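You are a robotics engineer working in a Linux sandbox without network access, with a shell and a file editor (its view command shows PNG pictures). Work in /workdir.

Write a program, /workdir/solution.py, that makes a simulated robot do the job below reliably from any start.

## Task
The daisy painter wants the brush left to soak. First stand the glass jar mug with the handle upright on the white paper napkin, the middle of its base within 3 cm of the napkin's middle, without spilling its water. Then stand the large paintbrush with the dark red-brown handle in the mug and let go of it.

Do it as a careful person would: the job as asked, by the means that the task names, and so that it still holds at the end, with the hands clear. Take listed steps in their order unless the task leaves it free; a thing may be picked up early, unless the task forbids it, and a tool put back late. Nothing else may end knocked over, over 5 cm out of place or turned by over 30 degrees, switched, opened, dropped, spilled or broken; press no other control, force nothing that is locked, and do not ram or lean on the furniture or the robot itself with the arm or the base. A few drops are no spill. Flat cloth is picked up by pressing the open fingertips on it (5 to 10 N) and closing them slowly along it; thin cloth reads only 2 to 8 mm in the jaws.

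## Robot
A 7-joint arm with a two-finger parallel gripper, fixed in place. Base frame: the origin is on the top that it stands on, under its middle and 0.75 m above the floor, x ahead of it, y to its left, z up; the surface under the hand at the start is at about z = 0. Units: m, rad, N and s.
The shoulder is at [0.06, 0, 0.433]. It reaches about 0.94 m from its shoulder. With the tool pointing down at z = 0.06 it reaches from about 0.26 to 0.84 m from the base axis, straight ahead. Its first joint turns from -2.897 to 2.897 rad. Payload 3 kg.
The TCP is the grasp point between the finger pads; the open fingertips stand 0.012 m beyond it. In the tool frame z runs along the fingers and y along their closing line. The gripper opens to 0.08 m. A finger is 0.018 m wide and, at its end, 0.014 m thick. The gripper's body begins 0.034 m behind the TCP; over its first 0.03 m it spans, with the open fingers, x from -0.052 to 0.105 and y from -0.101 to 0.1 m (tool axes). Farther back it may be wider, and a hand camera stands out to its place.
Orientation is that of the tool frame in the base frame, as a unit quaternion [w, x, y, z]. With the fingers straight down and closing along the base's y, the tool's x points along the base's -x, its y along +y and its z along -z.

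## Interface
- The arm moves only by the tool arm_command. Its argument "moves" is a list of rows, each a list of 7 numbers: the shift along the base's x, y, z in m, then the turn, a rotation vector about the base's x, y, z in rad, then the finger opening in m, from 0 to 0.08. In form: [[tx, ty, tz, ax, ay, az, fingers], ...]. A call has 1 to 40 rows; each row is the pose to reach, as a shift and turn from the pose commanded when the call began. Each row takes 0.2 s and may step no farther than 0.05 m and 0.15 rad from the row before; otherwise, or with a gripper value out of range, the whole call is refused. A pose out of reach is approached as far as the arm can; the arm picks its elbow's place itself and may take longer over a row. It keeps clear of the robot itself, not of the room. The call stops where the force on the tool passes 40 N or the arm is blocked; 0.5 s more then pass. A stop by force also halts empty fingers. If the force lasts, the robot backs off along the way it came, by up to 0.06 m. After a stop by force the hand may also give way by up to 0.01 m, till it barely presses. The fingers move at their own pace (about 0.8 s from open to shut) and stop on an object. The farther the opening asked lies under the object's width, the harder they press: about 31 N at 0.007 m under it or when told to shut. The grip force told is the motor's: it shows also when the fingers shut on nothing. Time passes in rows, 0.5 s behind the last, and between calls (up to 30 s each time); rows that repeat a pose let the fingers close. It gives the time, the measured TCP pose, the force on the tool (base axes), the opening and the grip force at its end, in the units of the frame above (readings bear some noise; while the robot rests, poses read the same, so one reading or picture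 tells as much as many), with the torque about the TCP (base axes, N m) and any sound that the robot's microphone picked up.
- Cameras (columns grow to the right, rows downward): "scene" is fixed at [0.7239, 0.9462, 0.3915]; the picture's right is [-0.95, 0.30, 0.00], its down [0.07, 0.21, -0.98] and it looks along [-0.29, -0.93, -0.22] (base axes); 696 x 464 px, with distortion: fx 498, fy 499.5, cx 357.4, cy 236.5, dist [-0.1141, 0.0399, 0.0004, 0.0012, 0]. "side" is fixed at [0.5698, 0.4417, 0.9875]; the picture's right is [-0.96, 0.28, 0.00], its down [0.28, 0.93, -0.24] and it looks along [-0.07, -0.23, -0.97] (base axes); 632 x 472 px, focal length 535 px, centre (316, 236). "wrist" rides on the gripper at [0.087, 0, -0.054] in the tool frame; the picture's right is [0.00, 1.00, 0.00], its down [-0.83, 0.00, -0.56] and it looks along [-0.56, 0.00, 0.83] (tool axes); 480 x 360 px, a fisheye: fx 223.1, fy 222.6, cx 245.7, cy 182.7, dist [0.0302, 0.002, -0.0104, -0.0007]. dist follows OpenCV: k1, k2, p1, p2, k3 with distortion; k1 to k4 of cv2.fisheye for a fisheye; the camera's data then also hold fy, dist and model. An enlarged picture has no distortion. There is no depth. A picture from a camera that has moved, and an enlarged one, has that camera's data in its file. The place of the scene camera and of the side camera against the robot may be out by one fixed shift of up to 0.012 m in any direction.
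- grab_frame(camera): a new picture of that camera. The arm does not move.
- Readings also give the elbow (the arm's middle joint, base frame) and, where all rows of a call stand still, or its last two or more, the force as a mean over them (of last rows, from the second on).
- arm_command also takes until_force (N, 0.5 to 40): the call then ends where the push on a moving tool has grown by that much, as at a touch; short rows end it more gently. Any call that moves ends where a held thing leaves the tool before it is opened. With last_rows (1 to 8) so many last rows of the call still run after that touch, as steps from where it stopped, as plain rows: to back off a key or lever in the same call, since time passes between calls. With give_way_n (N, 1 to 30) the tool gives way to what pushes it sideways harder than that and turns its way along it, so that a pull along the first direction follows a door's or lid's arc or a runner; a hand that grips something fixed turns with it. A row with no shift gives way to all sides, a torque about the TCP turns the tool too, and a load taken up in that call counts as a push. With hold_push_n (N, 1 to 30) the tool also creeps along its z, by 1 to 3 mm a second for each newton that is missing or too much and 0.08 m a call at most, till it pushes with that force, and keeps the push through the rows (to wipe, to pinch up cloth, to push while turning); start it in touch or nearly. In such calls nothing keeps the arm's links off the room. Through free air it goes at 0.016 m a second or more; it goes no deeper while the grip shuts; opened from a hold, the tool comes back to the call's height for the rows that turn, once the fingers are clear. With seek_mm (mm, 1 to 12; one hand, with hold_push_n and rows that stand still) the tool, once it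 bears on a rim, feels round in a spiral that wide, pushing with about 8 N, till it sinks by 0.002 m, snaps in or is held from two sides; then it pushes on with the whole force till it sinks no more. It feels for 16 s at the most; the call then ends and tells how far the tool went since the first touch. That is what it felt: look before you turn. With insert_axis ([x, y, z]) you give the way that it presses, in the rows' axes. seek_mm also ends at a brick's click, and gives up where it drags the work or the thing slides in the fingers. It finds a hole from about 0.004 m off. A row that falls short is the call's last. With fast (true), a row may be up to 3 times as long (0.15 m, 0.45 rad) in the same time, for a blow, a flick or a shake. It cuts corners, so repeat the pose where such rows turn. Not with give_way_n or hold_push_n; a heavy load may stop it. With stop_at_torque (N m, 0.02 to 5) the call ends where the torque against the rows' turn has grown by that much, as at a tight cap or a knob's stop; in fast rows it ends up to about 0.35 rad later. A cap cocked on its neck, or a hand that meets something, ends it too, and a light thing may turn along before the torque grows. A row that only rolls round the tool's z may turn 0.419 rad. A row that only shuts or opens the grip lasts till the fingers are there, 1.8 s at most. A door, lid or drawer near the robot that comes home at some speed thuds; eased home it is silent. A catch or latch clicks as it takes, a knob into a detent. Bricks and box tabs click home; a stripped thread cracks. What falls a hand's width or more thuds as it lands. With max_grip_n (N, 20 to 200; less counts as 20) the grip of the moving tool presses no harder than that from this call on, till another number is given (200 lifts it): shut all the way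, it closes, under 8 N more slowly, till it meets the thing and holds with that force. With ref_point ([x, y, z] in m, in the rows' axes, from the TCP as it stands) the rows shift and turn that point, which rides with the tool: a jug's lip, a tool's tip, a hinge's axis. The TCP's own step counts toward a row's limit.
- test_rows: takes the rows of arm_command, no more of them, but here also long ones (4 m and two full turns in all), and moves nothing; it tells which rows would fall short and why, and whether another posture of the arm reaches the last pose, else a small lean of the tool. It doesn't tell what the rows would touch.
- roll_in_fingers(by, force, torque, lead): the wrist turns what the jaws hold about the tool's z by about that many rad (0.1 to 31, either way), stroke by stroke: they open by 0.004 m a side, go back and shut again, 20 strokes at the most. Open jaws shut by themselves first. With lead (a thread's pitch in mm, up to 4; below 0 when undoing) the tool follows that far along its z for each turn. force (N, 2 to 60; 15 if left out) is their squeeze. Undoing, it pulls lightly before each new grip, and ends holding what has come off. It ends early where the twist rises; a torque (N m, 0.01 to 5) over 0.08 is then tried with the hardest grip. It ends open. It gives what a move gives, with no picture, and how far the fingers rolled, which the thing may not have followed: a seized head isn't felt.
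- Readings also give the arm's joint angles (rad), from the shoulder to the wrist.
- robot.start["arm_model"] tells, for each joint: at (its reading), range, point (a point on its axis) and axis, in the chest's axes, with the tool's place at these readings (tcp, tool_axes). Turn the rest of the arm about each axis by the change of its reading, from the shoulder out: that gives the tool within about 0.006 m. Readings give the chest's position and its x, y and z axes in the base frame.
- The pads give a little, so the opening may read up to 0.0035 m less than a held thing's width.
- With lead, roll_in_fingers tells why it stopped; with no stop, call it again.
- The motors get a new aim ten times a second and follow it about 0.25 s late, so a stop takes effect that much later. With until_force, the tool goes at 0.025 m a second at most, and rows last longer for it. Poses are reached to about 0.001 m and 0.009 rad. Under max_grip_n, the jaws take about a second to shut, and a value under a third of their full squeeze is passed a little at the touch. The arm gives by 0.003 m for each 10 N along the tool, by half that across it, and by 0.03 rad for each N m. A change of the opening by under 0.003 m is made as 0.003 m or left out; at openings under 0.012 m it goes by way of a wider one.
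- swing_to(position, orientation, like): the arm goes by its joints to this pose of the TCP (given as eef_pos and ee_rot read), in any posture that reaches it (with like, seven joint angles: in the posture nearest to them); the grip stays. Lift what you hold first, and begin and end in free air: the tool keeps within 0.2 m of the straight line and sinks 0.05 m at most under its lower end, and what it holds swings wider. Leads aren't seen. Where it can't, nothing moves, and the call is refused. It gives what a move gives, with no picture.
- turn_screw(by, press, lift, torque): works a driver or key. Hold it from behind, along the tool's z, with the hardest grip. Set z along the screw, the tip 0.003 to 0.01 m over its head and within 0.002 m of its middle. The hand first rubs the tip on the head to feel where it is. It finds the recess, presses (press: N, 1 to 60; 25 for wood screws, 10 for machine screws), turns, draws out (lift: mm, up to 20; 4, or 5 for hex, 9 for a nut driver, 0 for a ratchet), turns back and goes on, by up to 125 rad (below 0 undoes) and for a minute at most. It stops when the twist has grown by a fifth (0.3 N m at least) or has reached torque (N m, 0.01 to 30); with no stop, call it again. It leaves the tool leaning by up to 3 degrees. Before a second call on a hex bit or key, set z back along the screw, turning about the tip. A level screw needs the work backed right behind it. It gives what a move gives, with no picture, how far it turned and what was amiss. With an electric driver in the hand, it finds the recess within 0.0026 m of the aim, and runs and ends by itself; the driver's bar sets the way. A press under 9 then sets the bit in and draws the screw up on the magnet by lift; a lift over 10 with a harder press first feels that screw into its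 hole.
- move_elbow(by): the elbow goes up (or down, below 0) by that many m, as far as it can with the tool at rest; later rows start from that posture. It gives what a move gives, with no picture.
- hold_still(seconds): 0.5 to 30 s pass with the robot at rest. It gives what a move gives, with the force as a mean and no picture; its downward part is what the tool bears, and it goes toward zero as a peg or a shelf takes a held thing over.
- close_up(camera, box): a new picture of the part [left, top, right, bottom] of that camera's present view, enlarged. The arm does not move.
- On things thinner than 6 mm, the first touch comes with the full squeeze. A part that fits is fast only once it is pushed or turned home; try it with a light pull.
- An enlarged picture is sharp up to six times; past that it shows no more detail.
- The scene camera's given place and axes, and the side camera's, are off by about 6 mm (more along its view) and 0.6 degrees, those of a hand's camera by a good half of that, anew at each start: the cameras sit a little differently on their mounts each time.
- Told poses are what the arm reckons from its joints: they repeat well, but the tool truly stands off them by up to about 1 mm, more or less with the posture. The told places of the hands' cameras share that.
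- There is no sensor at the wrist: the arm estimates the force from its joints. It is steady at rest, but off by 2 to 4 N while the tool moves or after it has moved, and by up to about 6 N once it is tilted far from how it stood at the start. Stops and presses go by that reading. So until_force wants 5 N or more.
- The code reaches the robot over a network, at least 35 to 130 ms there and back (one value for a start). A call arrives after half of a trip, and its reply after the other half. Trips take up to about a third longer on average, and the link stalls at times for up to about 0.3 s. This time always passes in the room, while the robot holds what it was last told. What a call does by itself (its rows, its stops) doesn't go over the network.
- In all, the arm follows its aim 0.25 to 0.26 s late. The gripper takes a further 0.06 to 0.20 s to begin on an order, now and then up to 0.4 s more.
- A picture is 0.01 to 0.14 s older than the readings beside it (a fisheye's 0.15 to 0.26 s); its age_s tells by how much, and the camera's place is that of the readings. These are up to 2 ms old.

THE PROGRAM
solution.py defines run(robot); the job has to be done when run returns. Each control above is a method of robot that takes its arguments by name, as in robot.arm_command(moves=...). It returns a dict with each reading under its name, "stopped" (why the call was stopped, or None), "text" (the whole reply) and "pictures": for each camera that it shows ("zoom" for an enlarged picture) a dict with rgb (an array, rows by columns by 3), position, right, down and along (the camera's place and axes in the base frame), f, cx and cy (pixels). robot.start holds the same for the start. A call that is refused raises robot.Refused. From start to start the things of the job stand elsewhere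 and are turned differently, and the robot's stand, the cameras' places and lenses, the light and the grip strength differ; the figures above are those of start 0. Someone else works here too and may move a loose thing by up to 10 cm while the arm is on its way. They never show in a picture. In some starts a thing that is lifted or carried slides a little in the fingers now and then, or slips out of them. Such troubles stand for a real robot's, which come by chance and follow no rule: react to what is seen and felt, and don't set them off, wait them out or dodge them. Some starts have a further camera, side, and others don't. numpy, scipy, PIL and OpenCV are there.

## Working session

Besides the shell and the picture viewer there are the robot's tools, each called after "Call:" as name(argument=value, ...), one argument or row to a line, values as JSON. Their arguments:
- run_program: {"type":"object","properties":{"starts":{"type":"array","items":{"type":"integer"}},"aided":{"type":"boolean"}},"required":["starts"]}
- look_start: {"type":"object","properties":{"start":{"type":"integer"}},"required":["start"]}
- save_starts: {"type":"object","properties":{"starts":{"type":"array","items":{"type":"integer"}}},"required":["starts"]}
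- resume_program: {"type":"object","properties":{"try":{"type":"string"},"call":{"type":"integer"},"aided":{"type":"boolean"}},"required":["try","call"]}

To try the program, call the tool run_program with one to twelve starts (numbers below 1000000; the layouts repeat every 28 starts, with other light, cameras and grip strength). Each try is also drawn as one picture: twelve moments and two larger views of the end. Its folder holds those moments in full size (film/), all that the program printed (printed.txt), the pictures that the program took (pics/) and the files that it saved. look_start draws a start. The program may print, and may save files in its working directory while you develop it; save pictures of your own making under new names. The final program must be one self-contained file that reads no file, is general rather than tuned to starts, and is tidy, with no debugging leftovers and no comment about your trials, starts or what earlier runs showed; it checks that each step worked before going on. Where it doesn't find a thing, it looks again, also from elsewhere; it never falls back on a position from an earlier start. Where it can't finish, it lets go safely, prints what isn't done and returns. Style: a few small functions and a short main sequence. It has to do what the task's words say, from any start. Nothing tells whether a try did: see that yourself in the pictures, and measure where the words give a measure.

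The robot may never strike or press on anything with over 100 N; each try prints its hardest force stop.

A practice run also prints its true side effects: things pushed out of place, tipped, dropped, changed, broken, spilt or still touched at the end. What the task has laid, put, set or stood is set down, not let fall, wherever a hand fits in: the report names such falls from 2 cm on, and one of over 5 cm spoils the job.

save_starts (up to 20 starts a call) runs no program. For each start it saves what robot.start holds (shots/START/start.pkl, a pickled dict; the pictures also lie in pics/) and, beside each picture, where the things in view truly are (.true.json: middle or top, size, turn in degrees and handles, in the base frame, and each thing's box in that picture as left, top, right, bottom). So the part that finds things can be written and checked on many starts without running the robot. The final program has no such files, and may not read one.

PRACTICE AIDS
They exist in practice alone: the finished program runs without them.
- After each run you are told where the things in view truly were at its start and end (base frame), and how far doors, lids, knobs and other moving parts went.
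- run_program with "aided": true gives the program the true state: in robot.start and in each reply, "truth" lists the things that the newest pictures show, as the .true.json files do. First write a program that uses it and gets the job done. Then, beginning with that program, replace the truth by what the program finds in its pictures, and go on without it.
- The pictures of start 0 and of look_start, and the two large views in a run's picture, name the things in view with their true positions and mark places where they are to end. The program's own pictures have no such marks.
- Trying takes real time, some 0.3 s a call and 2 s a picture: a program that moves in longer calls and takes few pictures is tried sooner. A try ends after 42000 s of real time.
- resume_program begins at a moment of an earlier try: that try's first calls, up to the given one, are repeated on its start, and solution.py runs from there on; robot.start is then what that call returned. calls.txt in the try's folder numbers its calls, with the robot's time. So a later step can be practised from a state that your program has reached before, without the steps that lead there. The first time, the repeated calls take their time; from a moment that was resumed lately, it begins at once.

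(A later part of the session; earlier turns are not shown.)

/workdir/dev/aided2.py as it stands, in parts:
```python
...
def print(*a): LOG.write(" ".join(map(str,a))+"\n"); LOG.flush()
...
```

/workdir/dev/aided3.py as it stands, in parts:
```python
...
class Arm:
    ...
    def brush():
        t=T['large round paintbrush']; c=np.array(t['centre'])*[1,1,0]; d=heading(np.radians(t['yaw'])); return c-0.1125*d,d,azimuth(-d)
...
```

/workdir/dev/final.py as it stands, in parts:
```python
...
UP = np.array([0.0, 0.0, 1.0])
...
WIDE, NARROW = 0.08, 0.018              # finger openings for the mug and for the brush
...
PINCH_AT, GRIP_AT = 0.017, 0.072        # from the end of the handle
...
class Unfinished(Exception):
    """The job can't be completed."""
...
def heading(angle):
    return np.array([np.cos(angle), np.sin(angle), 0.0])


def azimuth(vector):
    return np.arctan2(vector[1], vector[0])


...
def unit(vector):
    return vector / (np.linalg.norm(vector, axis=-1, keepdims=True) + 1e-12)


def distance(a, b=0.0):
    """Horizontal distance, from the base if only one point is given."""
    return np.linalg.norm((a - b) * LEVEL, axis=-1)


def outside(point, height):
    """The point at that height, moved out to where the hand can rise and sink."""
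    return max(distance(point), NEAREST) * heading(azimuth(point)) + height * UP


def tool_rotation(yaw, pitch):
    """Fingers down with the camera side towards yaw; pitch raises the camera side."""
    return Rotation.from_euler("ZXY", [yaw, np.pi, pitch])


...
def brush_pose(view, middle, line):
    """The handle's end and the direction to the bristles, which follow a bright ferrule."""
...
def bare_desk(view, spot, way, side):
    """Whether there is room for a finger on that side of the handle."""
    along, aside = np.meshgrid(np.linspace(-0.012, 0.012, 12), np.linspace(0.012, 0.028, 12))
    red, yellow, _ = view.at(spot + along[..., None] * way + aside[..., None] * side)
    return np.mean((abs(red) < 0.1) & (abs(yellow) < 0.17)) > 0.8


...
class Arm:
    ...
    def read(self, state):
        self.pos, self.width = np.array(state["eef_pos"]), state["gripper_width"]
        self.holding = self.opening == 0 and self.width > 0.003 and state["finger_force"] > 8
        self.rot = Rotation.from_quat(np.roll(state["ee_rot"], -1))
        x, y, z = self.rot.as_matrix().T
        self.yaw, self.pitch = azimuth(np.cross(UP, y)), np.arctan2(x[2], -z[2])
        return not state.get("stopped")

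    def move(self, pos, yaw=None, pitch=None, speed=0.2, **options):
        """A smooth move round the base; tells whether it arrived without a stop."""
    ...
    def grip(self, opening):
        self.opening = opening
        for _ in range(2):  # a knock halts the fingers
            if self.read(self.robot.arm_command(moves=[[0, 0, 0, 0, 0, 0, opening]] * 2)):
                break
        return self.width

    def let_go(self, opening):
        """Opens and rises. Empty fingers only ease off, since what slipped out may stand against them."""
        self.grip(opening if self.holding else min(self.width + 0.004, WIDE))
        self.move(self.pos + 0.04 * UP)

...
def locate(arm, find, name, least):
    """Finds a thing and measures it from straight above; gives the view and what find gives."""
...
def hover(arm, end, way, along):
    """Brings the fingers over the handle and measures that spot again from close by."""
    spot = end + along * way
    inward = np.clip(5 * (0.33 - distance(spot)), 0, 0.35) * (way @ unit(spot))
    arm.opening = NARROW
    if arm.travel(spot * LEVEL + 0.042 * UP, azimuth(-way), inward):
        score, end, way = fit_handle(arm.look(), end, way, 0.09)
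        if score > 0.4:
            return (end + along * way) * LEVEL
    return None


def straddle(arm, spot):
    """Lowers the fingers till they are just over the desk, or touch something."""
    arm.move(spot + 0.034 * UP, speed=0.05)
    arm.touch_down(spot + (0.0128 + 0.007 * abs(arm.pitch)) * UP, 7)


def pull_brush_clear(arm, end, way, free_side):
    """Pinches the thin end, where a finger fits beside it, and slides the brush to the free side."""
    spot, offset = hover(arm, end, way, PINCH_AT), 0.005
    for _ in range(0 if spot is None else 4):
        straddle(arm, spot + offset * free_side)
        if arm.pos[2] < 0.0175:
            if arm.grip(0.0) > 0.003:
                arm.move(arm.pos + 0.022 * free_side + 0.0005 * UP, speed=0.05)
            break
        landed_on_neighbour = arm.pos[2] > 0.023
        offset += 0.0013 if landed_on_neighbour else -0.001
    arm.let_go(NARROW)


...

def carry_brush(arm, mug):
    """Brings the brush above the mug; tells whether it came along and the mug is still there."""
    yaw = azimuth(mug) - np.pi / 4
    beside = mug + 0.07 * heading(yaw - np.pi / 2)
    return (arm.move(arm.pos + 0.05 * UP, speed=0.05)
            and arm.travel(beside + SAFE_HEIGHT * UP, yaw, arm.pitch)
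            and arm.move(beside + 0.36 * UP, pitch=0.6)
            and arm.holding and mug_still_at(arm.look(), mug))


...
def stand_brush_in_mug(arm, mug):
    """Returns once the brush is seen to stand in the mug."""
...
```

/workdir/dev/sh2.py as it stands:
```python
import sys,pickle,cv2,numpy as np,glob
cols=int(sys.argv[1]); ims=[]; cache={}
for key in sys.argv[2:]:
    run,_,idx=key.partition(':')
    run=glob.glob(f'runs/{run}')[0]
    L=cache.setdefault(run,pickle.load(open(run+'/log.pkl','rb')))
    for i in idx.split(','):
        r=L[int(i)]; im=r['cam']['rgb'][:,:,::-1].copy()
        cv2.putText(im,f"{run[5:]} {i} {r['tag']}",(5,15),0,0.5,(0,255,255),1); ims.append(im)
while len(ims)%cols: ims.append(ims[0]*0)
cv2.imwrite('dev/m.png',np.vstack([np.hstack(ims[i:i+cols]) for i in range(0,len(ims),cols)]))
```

View /workdir/dev/m.png

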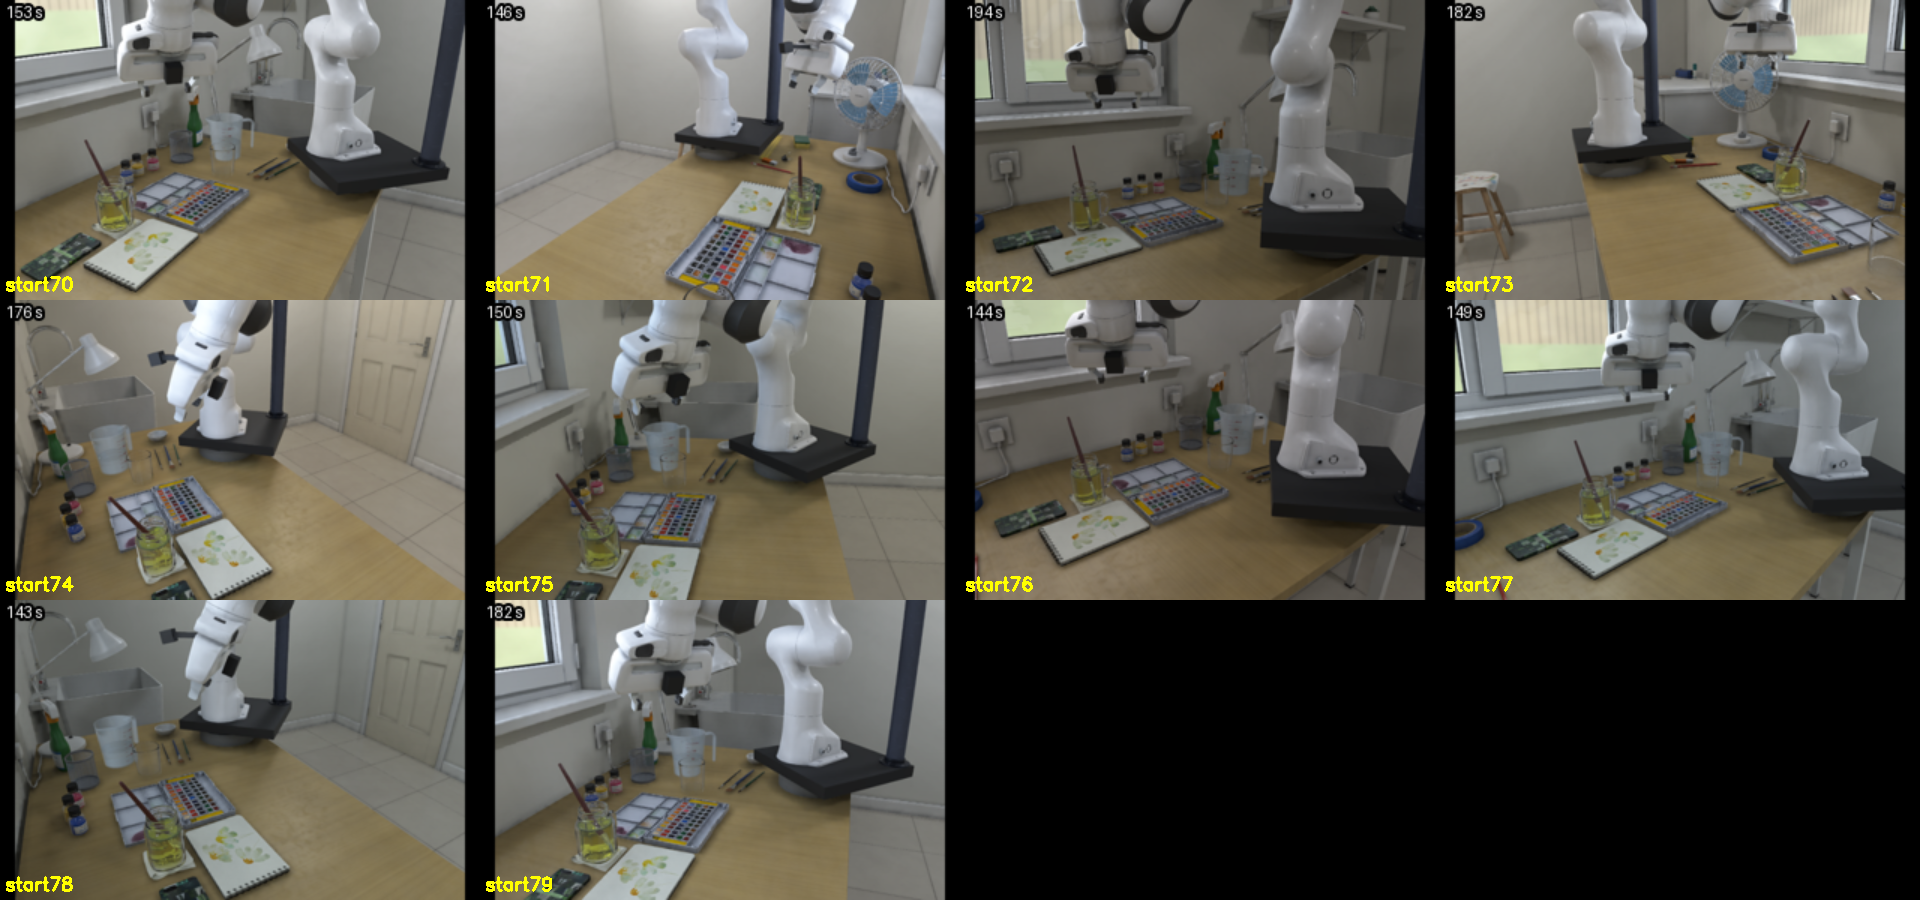

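```bash
cd /workdir && awk '/find_handle/{f=1} f' runs/018_start74/trace.txt | cut -c1-260 | head -75; echo; grep -n "hover ->" -A7 runs/018_start72/trace.txt | head -24 | cut -c1-200
```

```text
  find_handle -> (0.817, [0.324, 0.0582, 0.005], [0.7431, 0.6691, 0.0])
  75.9 mv n6 [0.3541, 0.1235, 0.4377] F [-2.2, -0.6, 0.2] w 0.0799 ff 0.0  
  77.7 mv n6 [0.3542, 0.1241, 0.289] F [-2.3, 0.3, -0.4] w 0.0799 ff 0.2  
look 18 locate
  find_handle -> (0.778, [0.3239, 0.0609, 0.005], [0.7071, 0.7071, 0.0])
  fit_handle -> (0.823, [0.2644, 0.0044, 0.005], [0.7392, 0.6735, 0.0])
  fit_handle -> (0.618, [0.3854, 0.1203, 0.005], [-0.7119, -0.7023, 0.0])
  brush_pose -> ([0.2644, 0.0044, 0.005], [0.7392, 0.6735, 0.0])
  bare_desk -> True
  bare_desk -> False
  81.8 mv n14 [0.3693, 0.0212, 0.2889] F [-1.2, 0.4, -1.8] w 0.0182 ff 0.1  
  83.8 mv n7 [0.3688, 0.0215, 0.0993] F [-0.6, -0.9, -0.9] w 0.0182 ff 0.0  
  85.4 mv n5 [0.2774, 0.0157, 0.0425] F [-1.3, -0.6, -0.2] w 0.0182 ff 0.1  
look 19 hover
  fit_handle -> (0.645, [0.2599, 0.004, 0.005], [0.7377, 0.6751, 0.0])
  hover -> [0.2724, 0.0154, 0.0]
  87.0 mv n4 [0.2692, 0.0188, 0.0344] F [-1.8, -1.6, 0.6] w 0.0182 ff 0.0  
  89.4 mv n9 [0.2689, 0.0195, 0.0141] F [-2.0, -0.2, 1.8] w 0.0182 ff 0.0  
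  90.6 mv n2 [0.2688, 0.0195, 0.0141] F [-1.8, 0.1, 0.0] w 0.0059 ff 26.0  
  91.4 mv n5 [0.2688, 0.0195, 0.0141] F [-1.9, -0.4, -0.6] w 0.0059 ff 26.2 stopped in row 2: the arm was blocked (arm near the robot's body); the commanded pose is now the measured one 
  92.6 mv n2 [0.2688, 0.0195, 0.0142] F [-1.7, -0.5, -0.7] w 0.0178 ff 0.1  
  93.8 mv n3 [0.2689, 0.0195, 0.0541] F [-1.4, -0.9, -0.7] w 0.0178 ff 0.1  
  95.4 mv n5 [0.369, 0.0266, 0.0997] F [-3.4, 0.3, 0.3] w 0.0795 ff 0.1  
  97.4 mv n7 [0.3691, 0.0266, 0.2888] F [-1.8, 0.0, -1.6] w 0.0795 ff 0.1  
  100.8 mv n14 [0.3527, 0.1264, 0.288] F [-2.6, -0.6, -1.5] w 0.0795 ff 0.0  
look 20 locate
  find_handle -> (0.745, [0.3213, 0.0653, 0.005], [0.7431, 0.6691, 0.0])
  fit_handle -> (0.810, [0.2601, 0.0073, 0.005], [0.7457, 0.6662, 0.0])
  fit_handle -> (0.617, [0.3829, 0.1225, 0.005], [-0.7152, -0.6989, 0.0])
  brush_pose -> ([0.2601, 0.0073, 0.005], [0.7457, 0.6662, 0.0])
  bare_desk -> True
  bare_desk -> False
  104.9 mv n14 [0.3691, 0.0251, 0.2886] F [-2.0, -0.3, -0.9] w 0.0178 ff 0.1  
  106.9 mv n7 [0.3691, 0.0254, 0.0995] F [-1.5, 0.9, -1.7] w 0.0178 ff 0.0  
  108.5 mv n5 [0.2728, 0.0191, 0.0423] F [-2.0, 0.5, -1.4] w 0.0178 ff 0.1  
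look 21 hover
  fit_handle -> (0.600, [0.2574, 0.0078, 0.005], [0.7493, 0.6623, 0.0])
  hover -> [0.2702, 0.0191, 0.0]
  110.1 mv n4 [0.267, 0.0224, 0.0338] F [0.3, 0.6, -1.2] w 0.0178 ff 0.0  
  112.0 mv n9 [0.267, 0.0231, 0.0191] F [-0.3, 1.0, -1.0] w 0.0178 ff 0.1 stopped in row 7: the arm was blocked (arm near the robot's body); the commanded pose is now the measured one 
  113.4 mv n4 [0.2672, 0.0219, 0.0339] F [-0.5, -0.1, -0.9] w 0.0178 ff 0.1  
  115.8 mv n9 [0.2676, 0.0218, 0.0145] F [0.5, 0.8, -1.5] w 0.0178 ff 0.2  
  117.2 mv n2 [0.2676, 0.0219, 0.0145] F [0.4, 0.8, -1.4] w 0.0059 ff 26.1  
  118.2 mv n5 [0.2667, 0.0235, 0.0142] F [-1.5, 0.6, -2.0] w 0.0059 ff 26.0 stopped in row 3: the arm was blocked (arm near the robot's body); the commanded pose is now the measured one 
  119.4 mv n2 [0.2667, 0.0235, 0.0142] F [-1.7, 0.6, -1.8] w 0.0178 ff 0.2  
  120.6 mv n3 [0.2666, 0.0236, 0.0549] F [-2.0, -0.2, -1.6] w 0.0178 ff 0.0  
  122.2 mv n5 [0.3687, 0.0326, 0.1002] F [-2.0, 1.2, -0.8] w 0.0799 ff 0.1  
  124.2 mv n7 [0.3679, 0.0322, 0.2878] F [-1.3, 0.8, -2.1] w 0.0799 ff 0.1  
  127.7 mv n14 [0.3514, 0.1318, 0.2885] F [-1.3, 0.8, -1.4] w 0.0799 ff 0.0  
look 22 locate
  find_handle -> (0.800, [0.3193, 0.0686, 0.005], [0.7431, 0.6691, 0.0])
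  fit_handle -> (0.793, [0.2576, 0.0116, 0.005], [0.7516, 0.6596, 0.0])
  fit_handle -> (0.604, [0.3815, 0.1254, 0.005], [-0.7235, -0.6903, 0.0])
  brush_pose -> ([0.2576, 0.0116, 0.005], [0.7516, 0.6596, 0.0])
  bare_desk -> True
  bare_desk -> True
  131.9 mv n15 [0.364, 0.069, 0.2883] F [-1.5, -0.2, -1.3] w 0.0178 ff 0.1  
  133.9 mv n7 [0.3634, 0.0685, 0.1003] F [-0.8, -0.5, -1.5] w 0.0178 ff 0.1  
  135.3 mv n4 [0.3111, 0.0594, 0.0424] F [-1.2, 1.4, -0.7] w 0.0178 ff 0.0  
look 23 hover
  fit_handle -> (0.772, [0.2547, 0.0126, 0.005], [0.7489, 0.6627, 0.0])
  hover -> [0.3087, 0.0603, 0.0]
  136.7 mv n3 [0.3088, 0.0607, 0.0337] F [-0.1, -0.6, 0.4] w 0.0178 ff 0.1  
  139.1 mv n9 [0.309, 0.0601, 0.0135] F [-1.6, 0.4, -0.8] w 0.0178 ff 0.0  
  140.5 mv n2 [0.309, 0.06, 0.0136] F [-1.5, 0.4, -0.7] w 0.0083 ff 25.8  
  grasp_brush -> True
  142.7 mv n7 [0.3092, 0.06, 0.0628] F [-1.3, 0.8, -2.0] w 0.0083 ff 25.6  
  144.1 mv n4 [0.3631, 0.07, 0.1005] F [-0.9, 0.9, -1.1] w 0.0083 ff 26.2  
  145.9 mv n6 [0.3627, 0.071, 0.2606] F [-1.5, -0.3, -0.9] w 0.0083 ff 26.1  
  150.9 mv n21 [0.5681, -0.012, 0.2591] F [-1.7, 0.0, 0.0] w 0.0083 ff 26.3  
  153.3 mv n9 [0.5674, -0.013, 0.3605] F [-1.6, 1.4, -0.3] w 0.0083 ff 26.6  
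look 24 carry_brush
  find_mug -> (0.959, [0.6178, 0.0442, 0.0])
  mug_still_at -> True
  carry_brush -> True

83:  hover -> [0.2735, 0.0156, 0.0]
84-  82.6 mv n4 [0.2705, 0.0195, 0.0342] F [-0.3, 0.4, -1.3] w 0.0175 ff 0.1  
85-  85.0 mv n9 [0.2698, 0.0198, 0.0147] F [-0.2, 1.8, -1.6] w 0.0175 ff 0.1  
86-  86.1 mv n2 [0.2699, 0.0198, 0.0146] F [0.0, 1.8, -1.0] w 0.0059 ff 24.4  
87-  87.7 mv n5 [0.2557, 0.0354, 0.0153] F [0.9, 0.2, -1.2] w 0.0059 ff 25.0  
88-  88.9 mv n2 [0.2557, 0.0354, 0.0153] F [0.8, 0.1, -1.3] w 0.0179 ff 0.2  
89-  90.1 mv n3 [0.2556, 0.0359, 0.0552] F [-0.2, 0.1, -0.6] w 0.0179 ff 0.1  
90-  91.9 mv n6 [0.3661, 0.0513, 0.0995] F [-2.1, 1.8, -0.3] w 0.0796 ff 0.1  
--
105:  hover -> None
106-  106.7 mv n2 [0.3036, 0.075, 0.0427] F [-1.8, -0.1, 0.4] w 0.0219 ff 0.1  
107-  107.8 mv n3 [0.3034, 0.0747, 0.0822] F [-2.1, 2.3, -0.4] w 0.0219 ff 0.0  
108-  grasp_brush -> False
109-  109.2 mv n4 [0.3582, 0.0893, 0.1009] F [0.5, 1.3, -1.5] w 0.08 ff 0.0  
110-  111.4 mv n7 [0.3601, 0.0887, 0.2871] F [0.2, 1.5, -0.4] w 0.08 ff 0.1  
111-  114.5 mv n13 [0.61, 0.0991, 0.2874] F [-0.6, -0.2, -2.0] w 0.08 ff 0.1  
112-look 22 stand_brush_in_mug
--
128:  hover -> [0.2417, 0.0715, 0.0]
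129-  126.6 mv n3 [0.2417, 0.0716, 0.0332] F [-0.1, 0.3, -1.1] w 0.0179 ff 0.1  
130-  129.0 mv n9 [0.2419, 0.072, 0.0151] F [-0.2, 0.9, 0.2] w 0.0179 ff 0.0  
131-  130.4 mv n2 [0.242, 0.072, 0.0151] F [-0.1, 0.9, 0.4] w 0.0083 ff 24.8  
132-  grasp_brush -> True
133-  132.4 mv n7 [0.2419, 0.0719, 0.0651] F [-0.1, 1.2, -0.5] w 0.0083 ff 25.2  
```

```bash
cd /workdir && sed -n 45,62p runs/018_start74/calls.txt | cut -c1-200; python3 dev/sh2.py 3 018_start74:18,19,21 018_start72:18,19,21
```

```text
45 71.1 s arm_command
46 72.9 s arm_command
47 73.0 s grab_frame
48 75.9 s arm_command
49 77.7 s arm_command
50 77.8 s grab_frame
51 81.8 s arm_command
52 83.8 s arm_command
53 85.4 s arm_command
54 85.5 s grab_frame
55 87.0 s arm_command
56 89.4 s arm_command
57 90.6 s arm_command
58 91.4 s arm_command
59 92.6 s arm_command
60 93.8 s arm_command
61 95.4 s arm_command
62 97.4 s arm_command
```

View /workdir/dev/m.png

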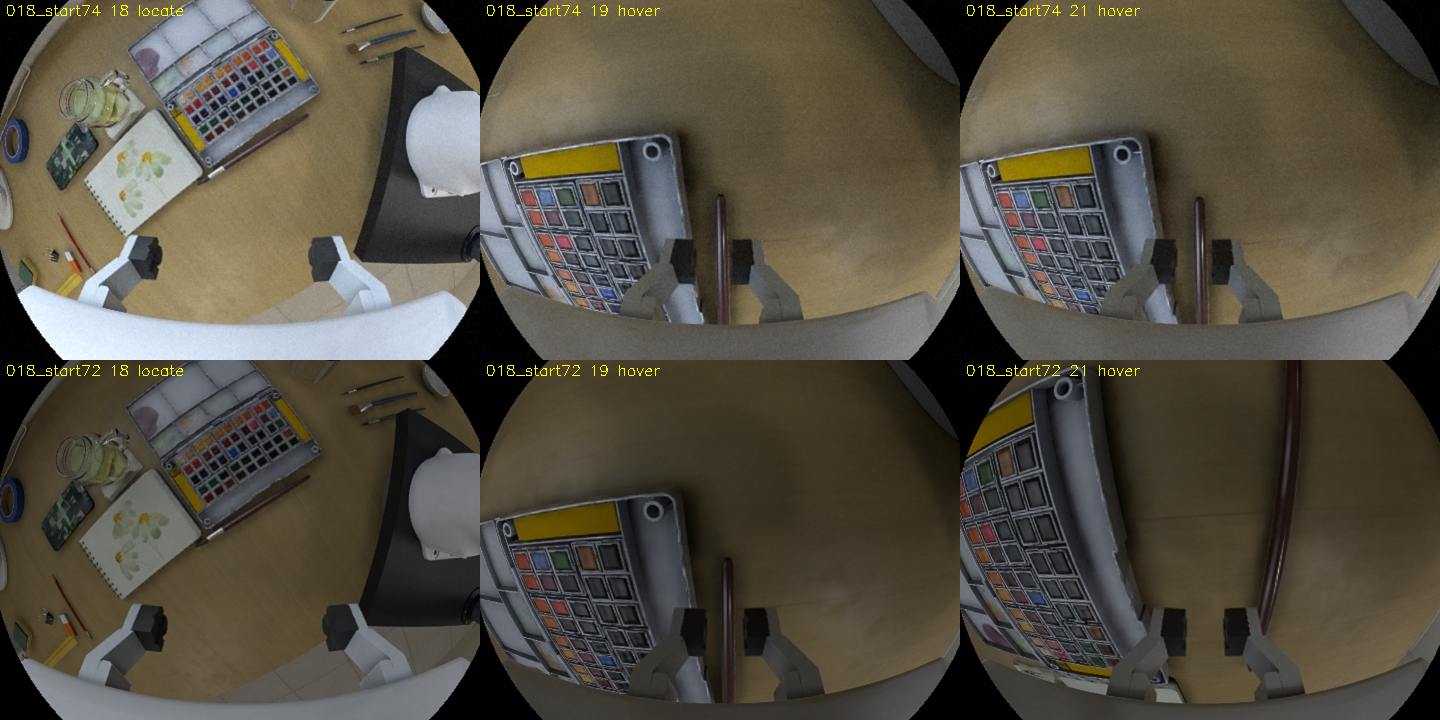

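View /workdir/runs/018_start74/film.png

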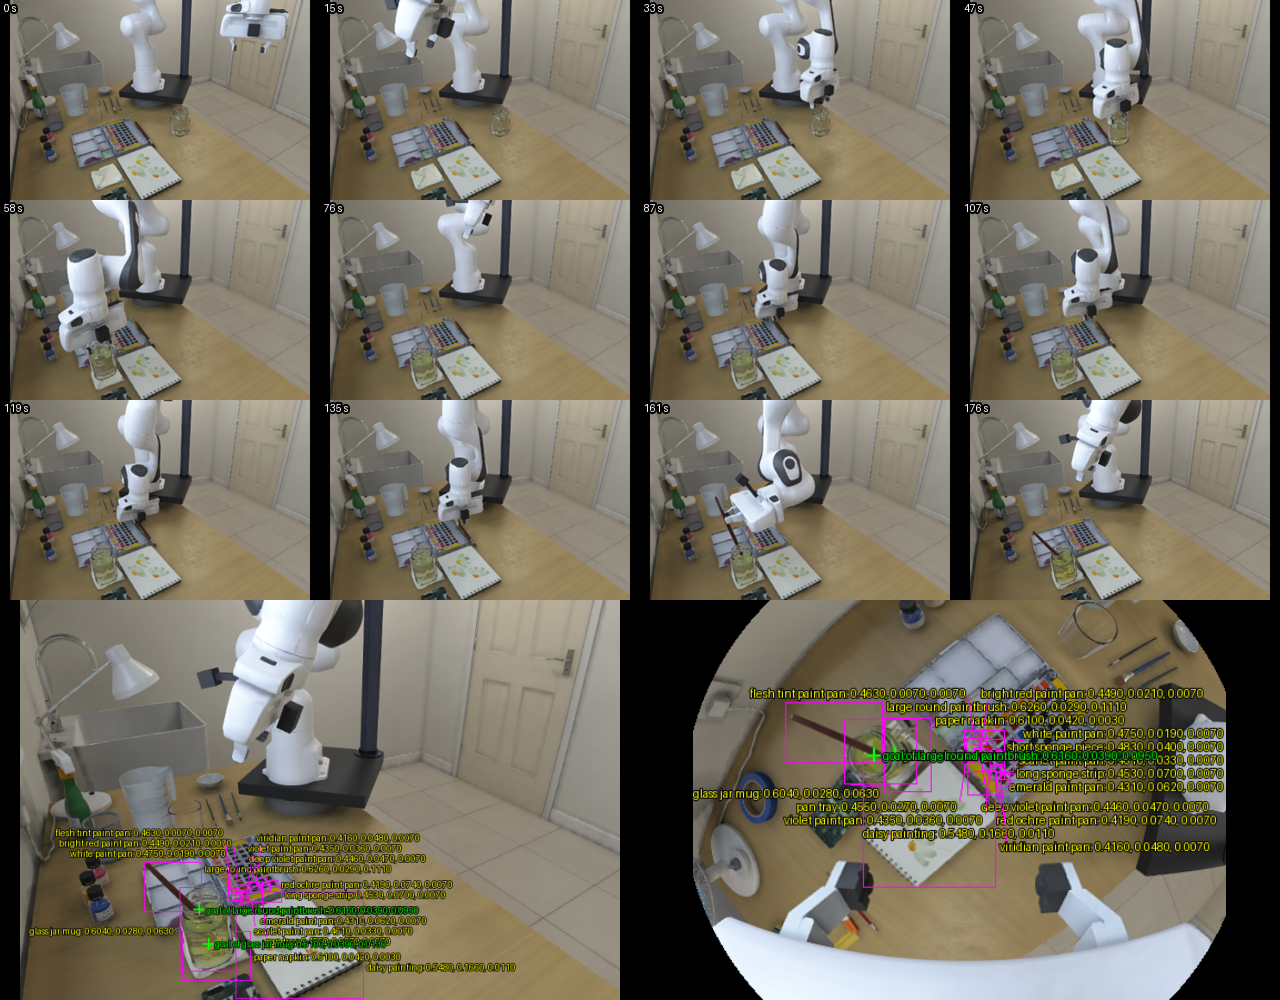

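```bash
cd /workdir && cat > dev/probe.py <<'EOF'

def run(robot):
    arm = Arm.__new__(Arm); arm.robot, arm.opening = robot, NARROW; arm.read(robot.start)
    print({k: v for k, v in robot.start.items() if "joint" in k or "elbow" in k}, arm.pos, arm.yaw, arm.pitch)
    free = np.array([-0.675, 0.738, 0]); spot = np.array([0.269, 0.0195, 0.014])
    for flip in (0,):
      for pitch in (0.0, 0.1, 0.22, 0.3, 0.4, 0.5):
        rot = tool_rotation(arm.yaw, pitch) * arm.rot.inv()
        pts = [arm.pos + 0.0 * UP] + [spot + d * free for d in (0, 0.011, 0.022, 0.04, 0.06, 0.08)]
        rows = [[*(p - arm.pos), *rot.as_rotvec(), NARROW] for p in pts]
        r = robot.test_rows(moves=np.array(rows).tolist())
        print(pitch, r["text"][:420])
EOF
cat dev/final.py dev/probe.py > solution.py
```

```text
(no output)
```

Call:
resume_program(
  try="018_start74",
  call=53,
)

```text
start 74: the program ran to its end; ended at 86 s after 6 calls; force stops 0; side effects: none; picture: runs/019_start74/film.png
truly, at the start (base frame, m): glass jar mug middle [0.275, 0.22, 0.059], turned -135.0 degrees; paper napkin middle [0.613, 0.041, 0.003], its own corners [[0.61, 0.104, 0.0], [0.609, 0.104, 0.001], [0.609, 0.099, 0.015], [0.615, 0.099, 0.012]], 24% lying open; large round paintbrush middle [0.347, 0.084, 0.005], turned 43.0 degrees
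truly, at the end (base frame, m): glass jar mug middle [0.604, 0.028, 0.063], turned -132.0 degrees; paper napkin middle [0.61, 0.042, 0.003], its own corners [[0.604, 0.105, 0.0], [0.605, 0.104, 0.003], [0.602, 0.1, 0.016], [0.608, 0.099, 0.015]], 24% lying open; large round paintbrush middle [0.347, 0.084, 0.005], turned 43.0 degrees; ivory black paint pan middle [0.315, -0.03, 0.007], turned -45.0 degrees; warm black paint pan middle [0.33, -0.016, 0.007], turned -44.0 degrees; neutral grey paint pan middle [0.301, -0.044, 0.007], turned -45.0 degrees; pan tray middle [0.321, -0.036, 0.007], turned -45.0 degrees; sepia paint pan middle [0.346, 0.0, 0.007], turned -44.0 degrees; shadow green paint pan middle [0.327, -0.042, 0.007], turned -45.0 degrees; olive black paint pan middle [0.341, -0.027, 0.007], turned -46.0 degrees; yellow ochre paint pan middle [0.312, -0.056, 0.007], turned -45.0 degrees; burnt umber paint pan middle [0.36, 0.015, 0.007], turned -44.0 degrees; deep teal paint pan middle [0.357, -0.011, 0.007], turned -45.0 degrees; pan tray middle [0.366, 0.009, 0.007], turned -45.0 degrees; pine green paint pan middle [0.372, 0.003, 0.007], turned -46.0 degrees; slate grey paint pan middle [0.34, -0.059, 0.007], turned -135.0 degrees
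{'joint angles': [0.513, 0.658, -0.419, 2.923, -0.574, -0.264, -0.035], 'elbow': [0.297, 0.0948, 0.637], "joints allow a turn about the tool's z of": [3.84, -4.363]} [0.2772 0.0158 0.0426] -2.408106702280897 0.202737778806976
0.0 would fall short: row 2, 3, 4, 5, 6, 7 (row 2: joint 4, 6 at its end (1 is at the shoulder); short by 0.028 m and 0.0 rad; no clear posture reaches the last pose from here; it does with the tool turned by [0.017, 0.262, 0.0] rad about the base axes)
0.1 would fall short: row 4, 5, 6, 7 (row 4: the arm would meet the robot's body; short by 0.011 m and 0.0 rad; no clear posture reaches the last pose from here; it does with the tool turned by [-0.175, 0.192, 0.0] rad about the base axes)
0.22 would fall short: row 7 (row 7: the arm would meet the robot's body; short by 0.01 m and 0.0 rad; no clear posture reaches the last pose from here; it does with the tool turned by [-0.175, 0.192, 0.0] rad about the base axes)
0.3 every row is in reach
0.4 every row is in reach
0.5 every row is in reach
```

```bash
cd /workdir && python3 - <<'EOF'
import re,glob
for f in sorted(glob.glob('runs/*/trace.txt')):
    t0=None;prev=0
    for l in open(f):
        m=re.match(r'\s+([\d.]+) mv n\d+ (\[.*?\]) F \[.*?\] w (\S+) ff (\S+)(.*)',l)
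        if not m: continue
        t,w,ff=float(m.group(1)),float(m.group(3)),float(m.group(4))
        if 'held thing left' in l: print(f.split('/')[1],'mug' if pw>0.03 else 'brush','%.1f s after grip'%(t-t0),m.group(2))
        if ff>8 and prev<=8: t0=t; pw=w
        prev=ff
EOF
sed -i 's/inward = np.clip(5 \* (0.33 - distance(spot)), 0, 0.35)/inward = np.clip(8 * (0.325 - distance(spot)), 0, 0.4)/' dev/final.py; grep -n "inward" dev/final.py
```

```text
011_start36 brush 1.8 s after grip [0.3386, 0.5639, 0.0624]
012_start16 mug 1.9 s after grip [0.2606, 0.2902, 0.1418]
012_start46 mug 5.1 s after grip [0.3418, 0.215, 0.142]
013_start16 mug 1.8 s after grip [0.2213, 0.2422, 0.1434]
013_start16 mug 2.0 s after grip [0.2211, 0.2422, 0.1434]
013_start41 mug 1.9 s after grip [0.3029, 0.3204, 0.1324]
013_start41 mug 1.7 s after grip [0.3037, 0.3177, 0.144]
014_start16 mug 1.8 s after grip [0.2597, 0.2927, 0.1361]
014_start16 mug 6.1 s after grip [0.3305, 0.2453, 0.1367]
014_start16 mug 1.8 s after grip [0.3151, 0.2529, 0.1366]
014_start16 mug 4.1 s after grip [0.3643, 0.2207, 0.1356]
018_start72 brush 3.5 s after grip [0.3548, 0.1048, 0.1006]
018_start73 brush 4.2 s after grip [0.5871, 0.1565, 0.1948]
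018_start79 mug 4.3 s after grip [0.3585, 0.3605, 0.1323]
466:    inward = np.clip(8 * (0.325 - distance(spot)), 0, 0.4) * (way @ unit(spot))
468:    if arm.travel(spot * LEVEL + 0.042 * UP, azimuth(-way), inward):
```

```bash
cd /workdir && cat > dev/probe.py <<'EOF'

def run(robot):
    arm = Arm.__new__(Arm); arm.robot, arm.opening = robot, NARROW; arm.read(robot.start)
    way = heading(np.radians(42))
    for name, base in (("grip", np.array([0.299, 0.074, 0])), ("pinch", np.array([0.272, 0.015, 0]))):
      for d in (0.07, 0.1):
        for ang in (135, 160, 180, 200, 222):
            spot = base + d * heading(np.radians(ang)); out = []
            for cap in (0.4, 0.55):
                pitch = np.clip(8 * (0.325 - distance(spot)), 0, cap) * (way @ unit(spot))
                rot = tool_rotation(azimuth(-way), pitch) * arm.rot.inv()
                pts = [outside(spot, 0.1), spot + 0.042 * UP, spot + 0.015 * UP, spot + 0.065 * UP, outside(spot, 0.1)]
                r = robot.test_rows(moves=np.array([[*(p - arm.pos), *rot.as_rotvec(), NARROW] for p in pts]).tolist())
                out.append(f"p{pitch:.2f} " + ("ok" if "every row" in r["text"] else r["text"][18:105]))
            print(name, d, ang, f"r{distance(spot):.3f}", *out, sep=" | ")
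EOF
cat dev/final.py dev/probe.py > solution.py
```

```text
(no output)
```

Call:
resume_program(
  try="018_start74",
  call=53,
)

```text
start 74: the program ran to its end; ended at 89 s after 40 calls; force stops 0; side effects: none; picture: runs/020_start74/film.png
truly, at the start (base frame, m): glass jar mug middle [0.275, 0.22, 0.059], turned -135.0 degrees; paper napkin middle [0.613, 0.041, 0.003], its own corners [[0.61, 0.104, 0.0], [0.609, 0.104, 0.001], [0.609, 0.099, 0.015], [0.615, 0.099, 0.012]], 24% lying open; large round paintbrush middle [0.347, 0.084, 0.005], turned 43.0 degrees
truly, at the end (base frame, m): glass jar mug middle [0.604, 0.028, 0.063], turned -132.0 degrees; paper napkin middle [0.61, 0.042, 0.003], its own corners [[0.604, 0.105, 0.0], [0.605, 0.104, 0.003], [0.602, 0.1, 0.016], [0.608, 0.099, 0.015]], 24% lying open; large round paintbrush middle [0.347, 0.084, 0.005], turned 43.0 degrees; ivory black paint pan middle [0.315, -0.03, 0.007], turned -45.0 degrees; warm black paint pan middle [0.33, -0.016, 0.007], turned -44.0 degrees; neutral grey paint pan middle [0.301, -0.044, 0.007], turned -45.0 degrees; pan tray middle [0.321, -0.036, 0.007], turned -45.0 degrees; sepia paint pan middle [0.346, 0.0, 0.007], turned -44.0 degrees; shadow green paint pan middle [0.327, -0.042, 0.007], turned -45.0 degrees; olive black paint pan middle [0.341, -0.027, 0.007], turned -46.0 degrees; yellow ochre paint pan middle [0.312, -0.056, 0.007], turned -45.0 degrees; burnt umber paint pan middle [0.36, 0.015, 0.007], turned -44.0 degrees; deep teal paint pan middle [0.357, -0.011, 0.007], turned -45.0 degrees; pan tray middle [0.366, 0.009, 0.007], turned -45.0 degrees; pine green paint pan middle [0.372, 0.003, 0.007], turned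 -46.0 degrees; slate grey paint pan middle [0.34, -0.059, 0.007], turned -135.0 degrees
(row 2: the arm would meet the robot's body; short by 0.003 m and 0.0 rad; 
grip | 0.1 | 180 | r0.212 | p0.37 row 2, 3, 4 (row 2: the arm would meet the robot's body; short by 0.024 m and 0.0 rad;  | p0.51 row 2, 3, 4 (row 2: the arm would meet the robot's body; short by 0.011 m and 0.0 rad; 
grip | 0.1 | 200 | r0.209 | p0.34 row 2, 3, 4 (row 2: the arm would meet the robot's body; short by 0.024 m and 0.0 rad;  | p0.47 row 2, 3, 4 (row 2: the arm would meet the robot's body; short by 0.013 m and 0.0 rad; 
grip | 0.1 | 222 | r0.225 | p0.31 ok | p0.42 ok
pinch | 0.07 | 135 | r0.232 | p0.36 row 4 (row 4: the arm would meet the robot's body; short by 0.023 m and 0.0 rad; anothe | p0.50 ok
pinch | 0.07 | 160 | r0.210 | p0.34 row 2, 3, 4 (row 2: the arm would meet the robot's body; short by 0.023 m and 0.0 rad;  | p0.47 row 2, 3, 4 (row 2: the arm would meet the robot's body; short by 0.012 m and 0.0 rad; 
pinch | 0.07 | 180 | r0.203 | p0.32 row 2, 3, 4 (row 2: the arm would meet the robot's body; short by 0.021 m and 0.0 rad;  | p0.43 row 2, 3, 4 (row 2: the arm would meet the robot's body; short by 0.015 m and 0.0 rad; 
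pinch | 0.07 | 200 | r0.206 | p0.29 row 2, 3, 4 (row 2: the arm would meet the robot's body; short by 0.011 m and 0.0 rad;  | p0.39 row 2, 3, 4 (row 2: the arm would meet the robot's body; short by 0.007 m and 0.0 rad; 
pinch | 0.07 | 222 | r0.222 | p0.26 ok | p0.35 ok
pinch | 0.1 | 135 | r0.219 | p0.38 row 2, 3, 4 (row 2: the arm would meet the robot's body; short by 0.015 m and 0.0 rad;  | p0.52 row 2, 3, 4 (row 2: the arm would meet the robot's body; short by 0.008 m and 0.0 rad; 
pinch | 0.1 | 160 | r0.185 | p0.36 row 2, 3, 4, 5 (row 2: the arm would meet the robot's body; short by 0.053 m and 0.0 ra | p0.49 row 2, 3, 4 (row 2: the arm would meet the robot's body; short by 0.039 m and 0.0 rad; 
pinch | 0.1 | 180 | r0.173 | p0.32 row 2, 3, 4, 5 (row 2: the arm would meet the robot's body; short by 0.069 m and 0.0 ra | p0.44 row 2, 3, 4, 5 (row 2: the arm would meet the robot's body; short by 0.048 m and 0.0 ra
pinch | 0.1 | 200 | r0.179 | p0.27 row 2, 3, 4 (row 2: the arm would meet the robot's body; short by 0.041 m and 0.0 rad;  | p0.37 row 2, 3, 4 (row 2: the arm would meet the robot's body; short by 0.037 m and 0.0 rad; 
pinch | 0.1 | 222 | r0.204 | p0.22 row 2, 3, 4 (row 2: the arm would meet the robot's body; short by 0.023 m and 0.0 rad;  | p0.30 row 2, 3, 4 (row 2: the arm would meet the robot's body; short by 0.019 m and 0.0 rad;
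```

```bash
cd /workdir && cut -c1-230 runs/020_start74/printed.txt | head -8; python3 - <<'EOF'
import re,glob
# where the brush was moved by "someone"
import pickle,numpy as np
for f in sorted(glob.glob('runs/*/trace.txt')):
    L=open(f).read().splitlines()
    for i,l in enumerate(L):
        if 'hover -> None' in l:
            prev=[x for x in L[:i] if 'brush_pose' in x][-1]; nxt=[x for x in L[i:] if 'brush_pose' in x]
            print(f.split('/')[1],prev[15:],nxt[0][15:] if nxt else None)
EOF
```

```text
grip | 0.07 | 135 | r0.278 | p0.36 ok | p0.36 ok
grip | 0.07 | 160 | r0.253 | p0.38 ok | p0.52 ok
grip | 0.07 | 180 | r0.241 | p0.37 ok | p0.50 ok
grip | 0.07 | 200 | r0.239 | p0.35 ok | p0.48 ok
grip | 0.07 | 222 | r0.248 | p0.32 ok | p0.45 ok
grip | 0.1 | 135 | r0.270 | p0.39 ok | p0.43 ok
grip | 0.1 | 160 | r0.232 | p0.39 row 2, 3, 4 (row 2: the arm would meet the robot's body; short by 0.009 m and 0.0 rad;  | p0.53 row 2, 3, 4 (row 2: the arm would meet the robot's body; short by 0.003 m and 0.0 rad; 
grip | 0.1 | 180 | r0.212 | p0.37 row 2, 3, 4 (row 2: the arm would meet the robot's body; short by 0.024 m and 0.0 rad;  | p0.51 row 2, 3, 4 (row 2: the arm would meet the robot's body; short by 0.011 m and 0.0 rad; 
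012_start16  ([0.2469, 0.0264, 0.005], [0.7458, 0.6662, 0.0])  ([0.2922, 0.0833, 0.005], [0.7414, 0.671, 0.0])
015_start45  ([0.6592, 0.12, 0.005], [-0.9988, 0.0489, 0.0])  ([0.6614, 0.1802, 0.005], [-0.999, 0.0455, 0.0])
015_start45  ([0.6603, 0.1533, 0.005], [-0.9987, 0.0519, 0.0])  ([0.5973, 0.1354, 0.005], [-0.999, 0.0442, 0.0])
015_start49  ([0.294, 0.1206, 0.005], [0.74, 0.6727, 0.0])  ([0.3347, 0.0767, 0.005], [0.742, 0.6704, 0.0])
016_start51  ([0.3181, 0.0966, 0.005], [0.7401, 0.6724, 0.0])  ([0.2297, 0.0873, 0.005], [0.7294, 0.6841, 0.0])
016_start61  ([0.2476, 0.0988, 0.005], [0.7503, 0.6611, 0.0])  ([0.2557, 0.1855, 0.005], [0.7237, 0.6901, 0.0])
017_start58  ([0.7074, 0.1547, 0.005], [-0.9995, 0.0301, 0.0])  ([0.6395, 0.1209, 0.005], [-0.9999, 0.0164, 0.0])
018_start72  ([0.2486, 0.0277, 0.005], [0.7534, 0.6576, 0.0])  ([0.1912, 0.0257, 0.005], [0.749, 0.6625, 0.0])
```

```bash
cd /workdir && python3 - <<'EOF'
s=open('dev/final.py').read()
old=s[s.index("def pull_brush_clear"):s.index("def carry_brush")]
new='''def slide_brush(arm, end, way, along, pull):
    """Pinches the handle that far from its end, feeling for the gap beside it, and slides the brush."""
    spot, offset = hover(arm, end, way, along), 0.005
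    for _ in range(0 if spot is None else 4):
        straddle(arm, spot + offset * unit(pull))
        if arm.pos[2] < 0.0175:
            if 0.003 < arm.grip(0.0) < 0.012:
                arm.move(arm.pos + pull + 0.0005 * UP, speed=0.05)
            break
        landed_on_neighbour = arm.pos[2] > 0.023
        offset += 0.0013 if landed_on_neighbour else -0.001
    arm.let_go(NARROW)


def grasp_brush(arm, mug):
    """Takes the brush by its handle, first sliding it clear of the base or of what it lies against."""
    for _ in range(3):
        view, middle, line = locate(arm, find_handle, "brush", 0.6)
        end, way = brush_pose(view, middle, line)
        spot, across = end + GRIP_AT * way, np.cross(UP, way)
        if distance(spot, mug) < 0.16:
            raise Unfinished("the brush lies too close to the mug to be picked up")
        free = [side for side in (across, -across) if bare_desk(view, spot, way, side)]
        if distance(spot) < 0.25:
            outward = np.sign(way @ spot)
            slide_brush(arm, end, way, GRIP_AT + 0.045 * outward, 0.06 * outward * way)
        elif len(free) == 1:
            slide_brush(arm, end, way, PINCH_AT, 0.022 * free[0])
        else:
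            break
    spot = hover(arm, end, way, GRIP_AT)
    if spot is not None:
        straddle(arm, spot)
        if 0.005 < arm.grip(0.0) < 0.012:
            return True
    arm.let_go(NARROW)
    return False


'''
s=s.replace(old,new)
open('dev/final.py','w').write(s)
EOF
cat > dev/inward.py <<'EOF'

def run(robot):
    arm = Arm(robot); mug = np.array([0.6155, 0.0395, 0.0]); arm.last_seen[find_handle] = np.array([0.324, 0.058, 0.005])
    arm.last_seen[find_mug] = mug; arm.last_seen[find_napkin] = mug
    view, middle, line = locate(arm, find_handle, "brush", 0.6); end, way = brush_pose(view, middle, line)
    slide_brush(arm, end, way, PINCH_AT, 0.022 * np.cross(UP, way))
    view, middle, line = locate(arm, find_handle, "brush", 0.6); end, way = brush_pose(view, middle, line)
    spot = hover(arm, end, way, 0.1); spot = spot + 0.04 * way
    arm.move(spot + 0.042 * UP, pitch=0.38); straddle(arm, spot); arm.grip(0.0)
    arm.move(arm.pos + np.array([-0.098, -0.012, 0.0005]), speed=0.05); arm.let_go(NARROW)
    stand_brush_in_mug(arm, mug)
EOF
cat dev/final.py dev/inward.py dev/shim.py > solution.py
```

```text
(no output)
```

Call:
resume_program(
  try="018_start74",
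  call=49,
  aided=true,
)

```text
start 74: the program crashed; ended at 78 s after 0 calls; force stops 0; side effects: none; picture: runs/021_start74/film.png
truly, at the start (base frame, m): glass jar mug middle [0.275, 0.22, 0.059], turned -135.0 degrees; paper napkin middle [0.613, 0.041, 0.003], its own corners [[0.61, 0.104, 0.0], [0.609, 0.104, 0.001], [0.609, 0.099, 0.015], [0.615, 0.099, 0.012]], 24% lying open; large round paintbrush middle [0.347, 0.084, 0.005], turned 43.0 degrees
truly, at the end (base frame, m): glass jar mug middle [0.604, 0.028, 0.063], turned -132.0 degrees; paper napkin middle [0.61, 0.042, 0.003], its own corners [[0.604, 0.105, 0.0], [0.605, 0.104, 0.003], [0.602, 0.1, 0.016], [0.608, 0.099, 0.015]], 24% lying open; large round paintbrush middle [0.347, 0.084, 0.005], turned 43.0 degrees; red ochre paint pan middle [0.419, 0.074, 0.007], turned -45.0 degrees; burnt sienna paint pan middle [0.405, 0.059, 0.007], turned -46.0 degrees; raw sienna paint pan middle [0.39, 0.045, 0.007], turned -46.0 degrees; raw umber paint pan middle [0.374, 0.029, 0.007], turned -45.0 degrees; pan tray middle [0.41, 0.054, 0.007], turned -45.0 degrees; emerald paint pan middle [0.431, 0.062, 0.007], turned -45.0 degrees; viridian paint pan middle [0.416, 0.048, 0.007], turned -45.0 degrees; deep green paint pan middle [0.402, 0.034, 0.007], turned -45.0 degrees; burnt umber paint pan middle [0.36, 0.015, 0.007], turned -44.0 degrees; sap green paint pan middle [0.386, 0.018, 0.007], turned -45.0 degrees; long sponge strip middle [0.453, 0.07, 0.007]; violet paint pan middle [0.435, 0.036, 0.007], turned -135.0 degrees; deep violet paint pan middle [0.446, 0.047, 0.007], turned -134.0 degrees
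Traceback (most recent call last):
  File "solution.py", line 624, in run
    try: _run(Proxy())
         ~~~~^^^^^^^^^
  File "solution.py", line 582, in run
    arm = Arm(robot); mug = np.array([0.6155, 0.0395, 0.0]); arm.last_seen[find_handle] = np.array([0.324, 0.058, 0.005])
  File "solution.py", line 299, in __init__
    start = View(robot.start["pictures"]["wrist"])
                 ~~~~~~~~~~~~~~~~~~~~~~~^^^^^^^^^
KeyError: 'wrist'
```

```bash
cd /workdir && sed -i 's/^    arm = Arm(robot); mug/    robot.start["pictures"]["wrist"] = robot.grab_frame(camera="wrist")["pictures"]["wrist"]\n    arm = Arm(robot); mug/' dev/inward.py && cat dev/final.py dev/inward.py dev/shim.py > solution.py
```

```text
(no output)
```

Call:
resume_program(
  try="018_start74",
  call=49,
  aided=true,
)

```text
start 74: the program ran to its end; ended at 205 s after 70 calls; force stops 0; side effects: none; picture: runs/022_start74/film.png
truly, at the start (base frame, m): glass jar mug middle [0.275, 0.22, 0.059], turned -135.0 degrees; paper napkin middle [0.613, 0.041, 0.003], its own corners [[0.61, 0.104, 0.0], [0.609, 0.104, 0.001], [0.609, 0.099, 0.015], [0.615, 0.099, 0.012]], 24% lying open; large round paintbrush middle [0.347, 0.084, 0.005], turned 43.0 degrees
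truly, at the end (base frame, m): glass jar mug middle [0.607, 0.025, 0.063], turned -132.0 degrees; paper napkin middle [0.61, 0.042, 0.003], its own corners [[0.604, 0.105, 0.0], [0.605, 0.103, 0.002], [0.602, 0.101, 0.015], [0.609, 0.099, 0.015]], 24% lying open; large round paintbrush middle [0.63, 0.028, 0.111], turned 141.0 degrees; long sponge strip middle [0.453, 0.07, 0.007]; short sponge piece middle [0.483, 0.04, 0.007]; deep violet paint pan middle [0.446, 0.047, 0.007], turned -134.0 degrees; scarlet paint pan middle [0.461, 0.033, 0.007], turned -135.0 degrees; emerald paint pan middle [0.431, 0.062, 0.007], turned -45.0 degrees; red ochre paint pan middle [0.419, 0.074, 0.007], turned -45.0 degrees; white paint pan middle [0.475, 0.019, 0.007], turned -135.0 degrees; violet paint pan middle [0.435, 0.036, 0.007], turned -135.0 degrees; bright red paint pan middle [0.449, 0.021, 0.007], turned -135.0 degrees; pan tray middle [0.455, 0.027, 0.007], turned -135.0 degrees; daisy painting middle [0.548, 0.166, 0.011], its own corners [[0.565, 0.291, 0.011], [0.425, 0.141, 0.011], [0.531, 0.042, 0.011], [0.672, 0.192, 0.011]], 100% lying open; viridian paint pan middle [0.416, 0.048, 0.007], turned -45.0 degrees; flesh tint paint pan middle [0.463, 0.007, 0.007], turned -134.0 degrees
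truly, parts that move: paint box lid turns from 0 (shut) to 180 (open) degrees: 180 at the start, 180 to 180 on the way, 180 at the end
```

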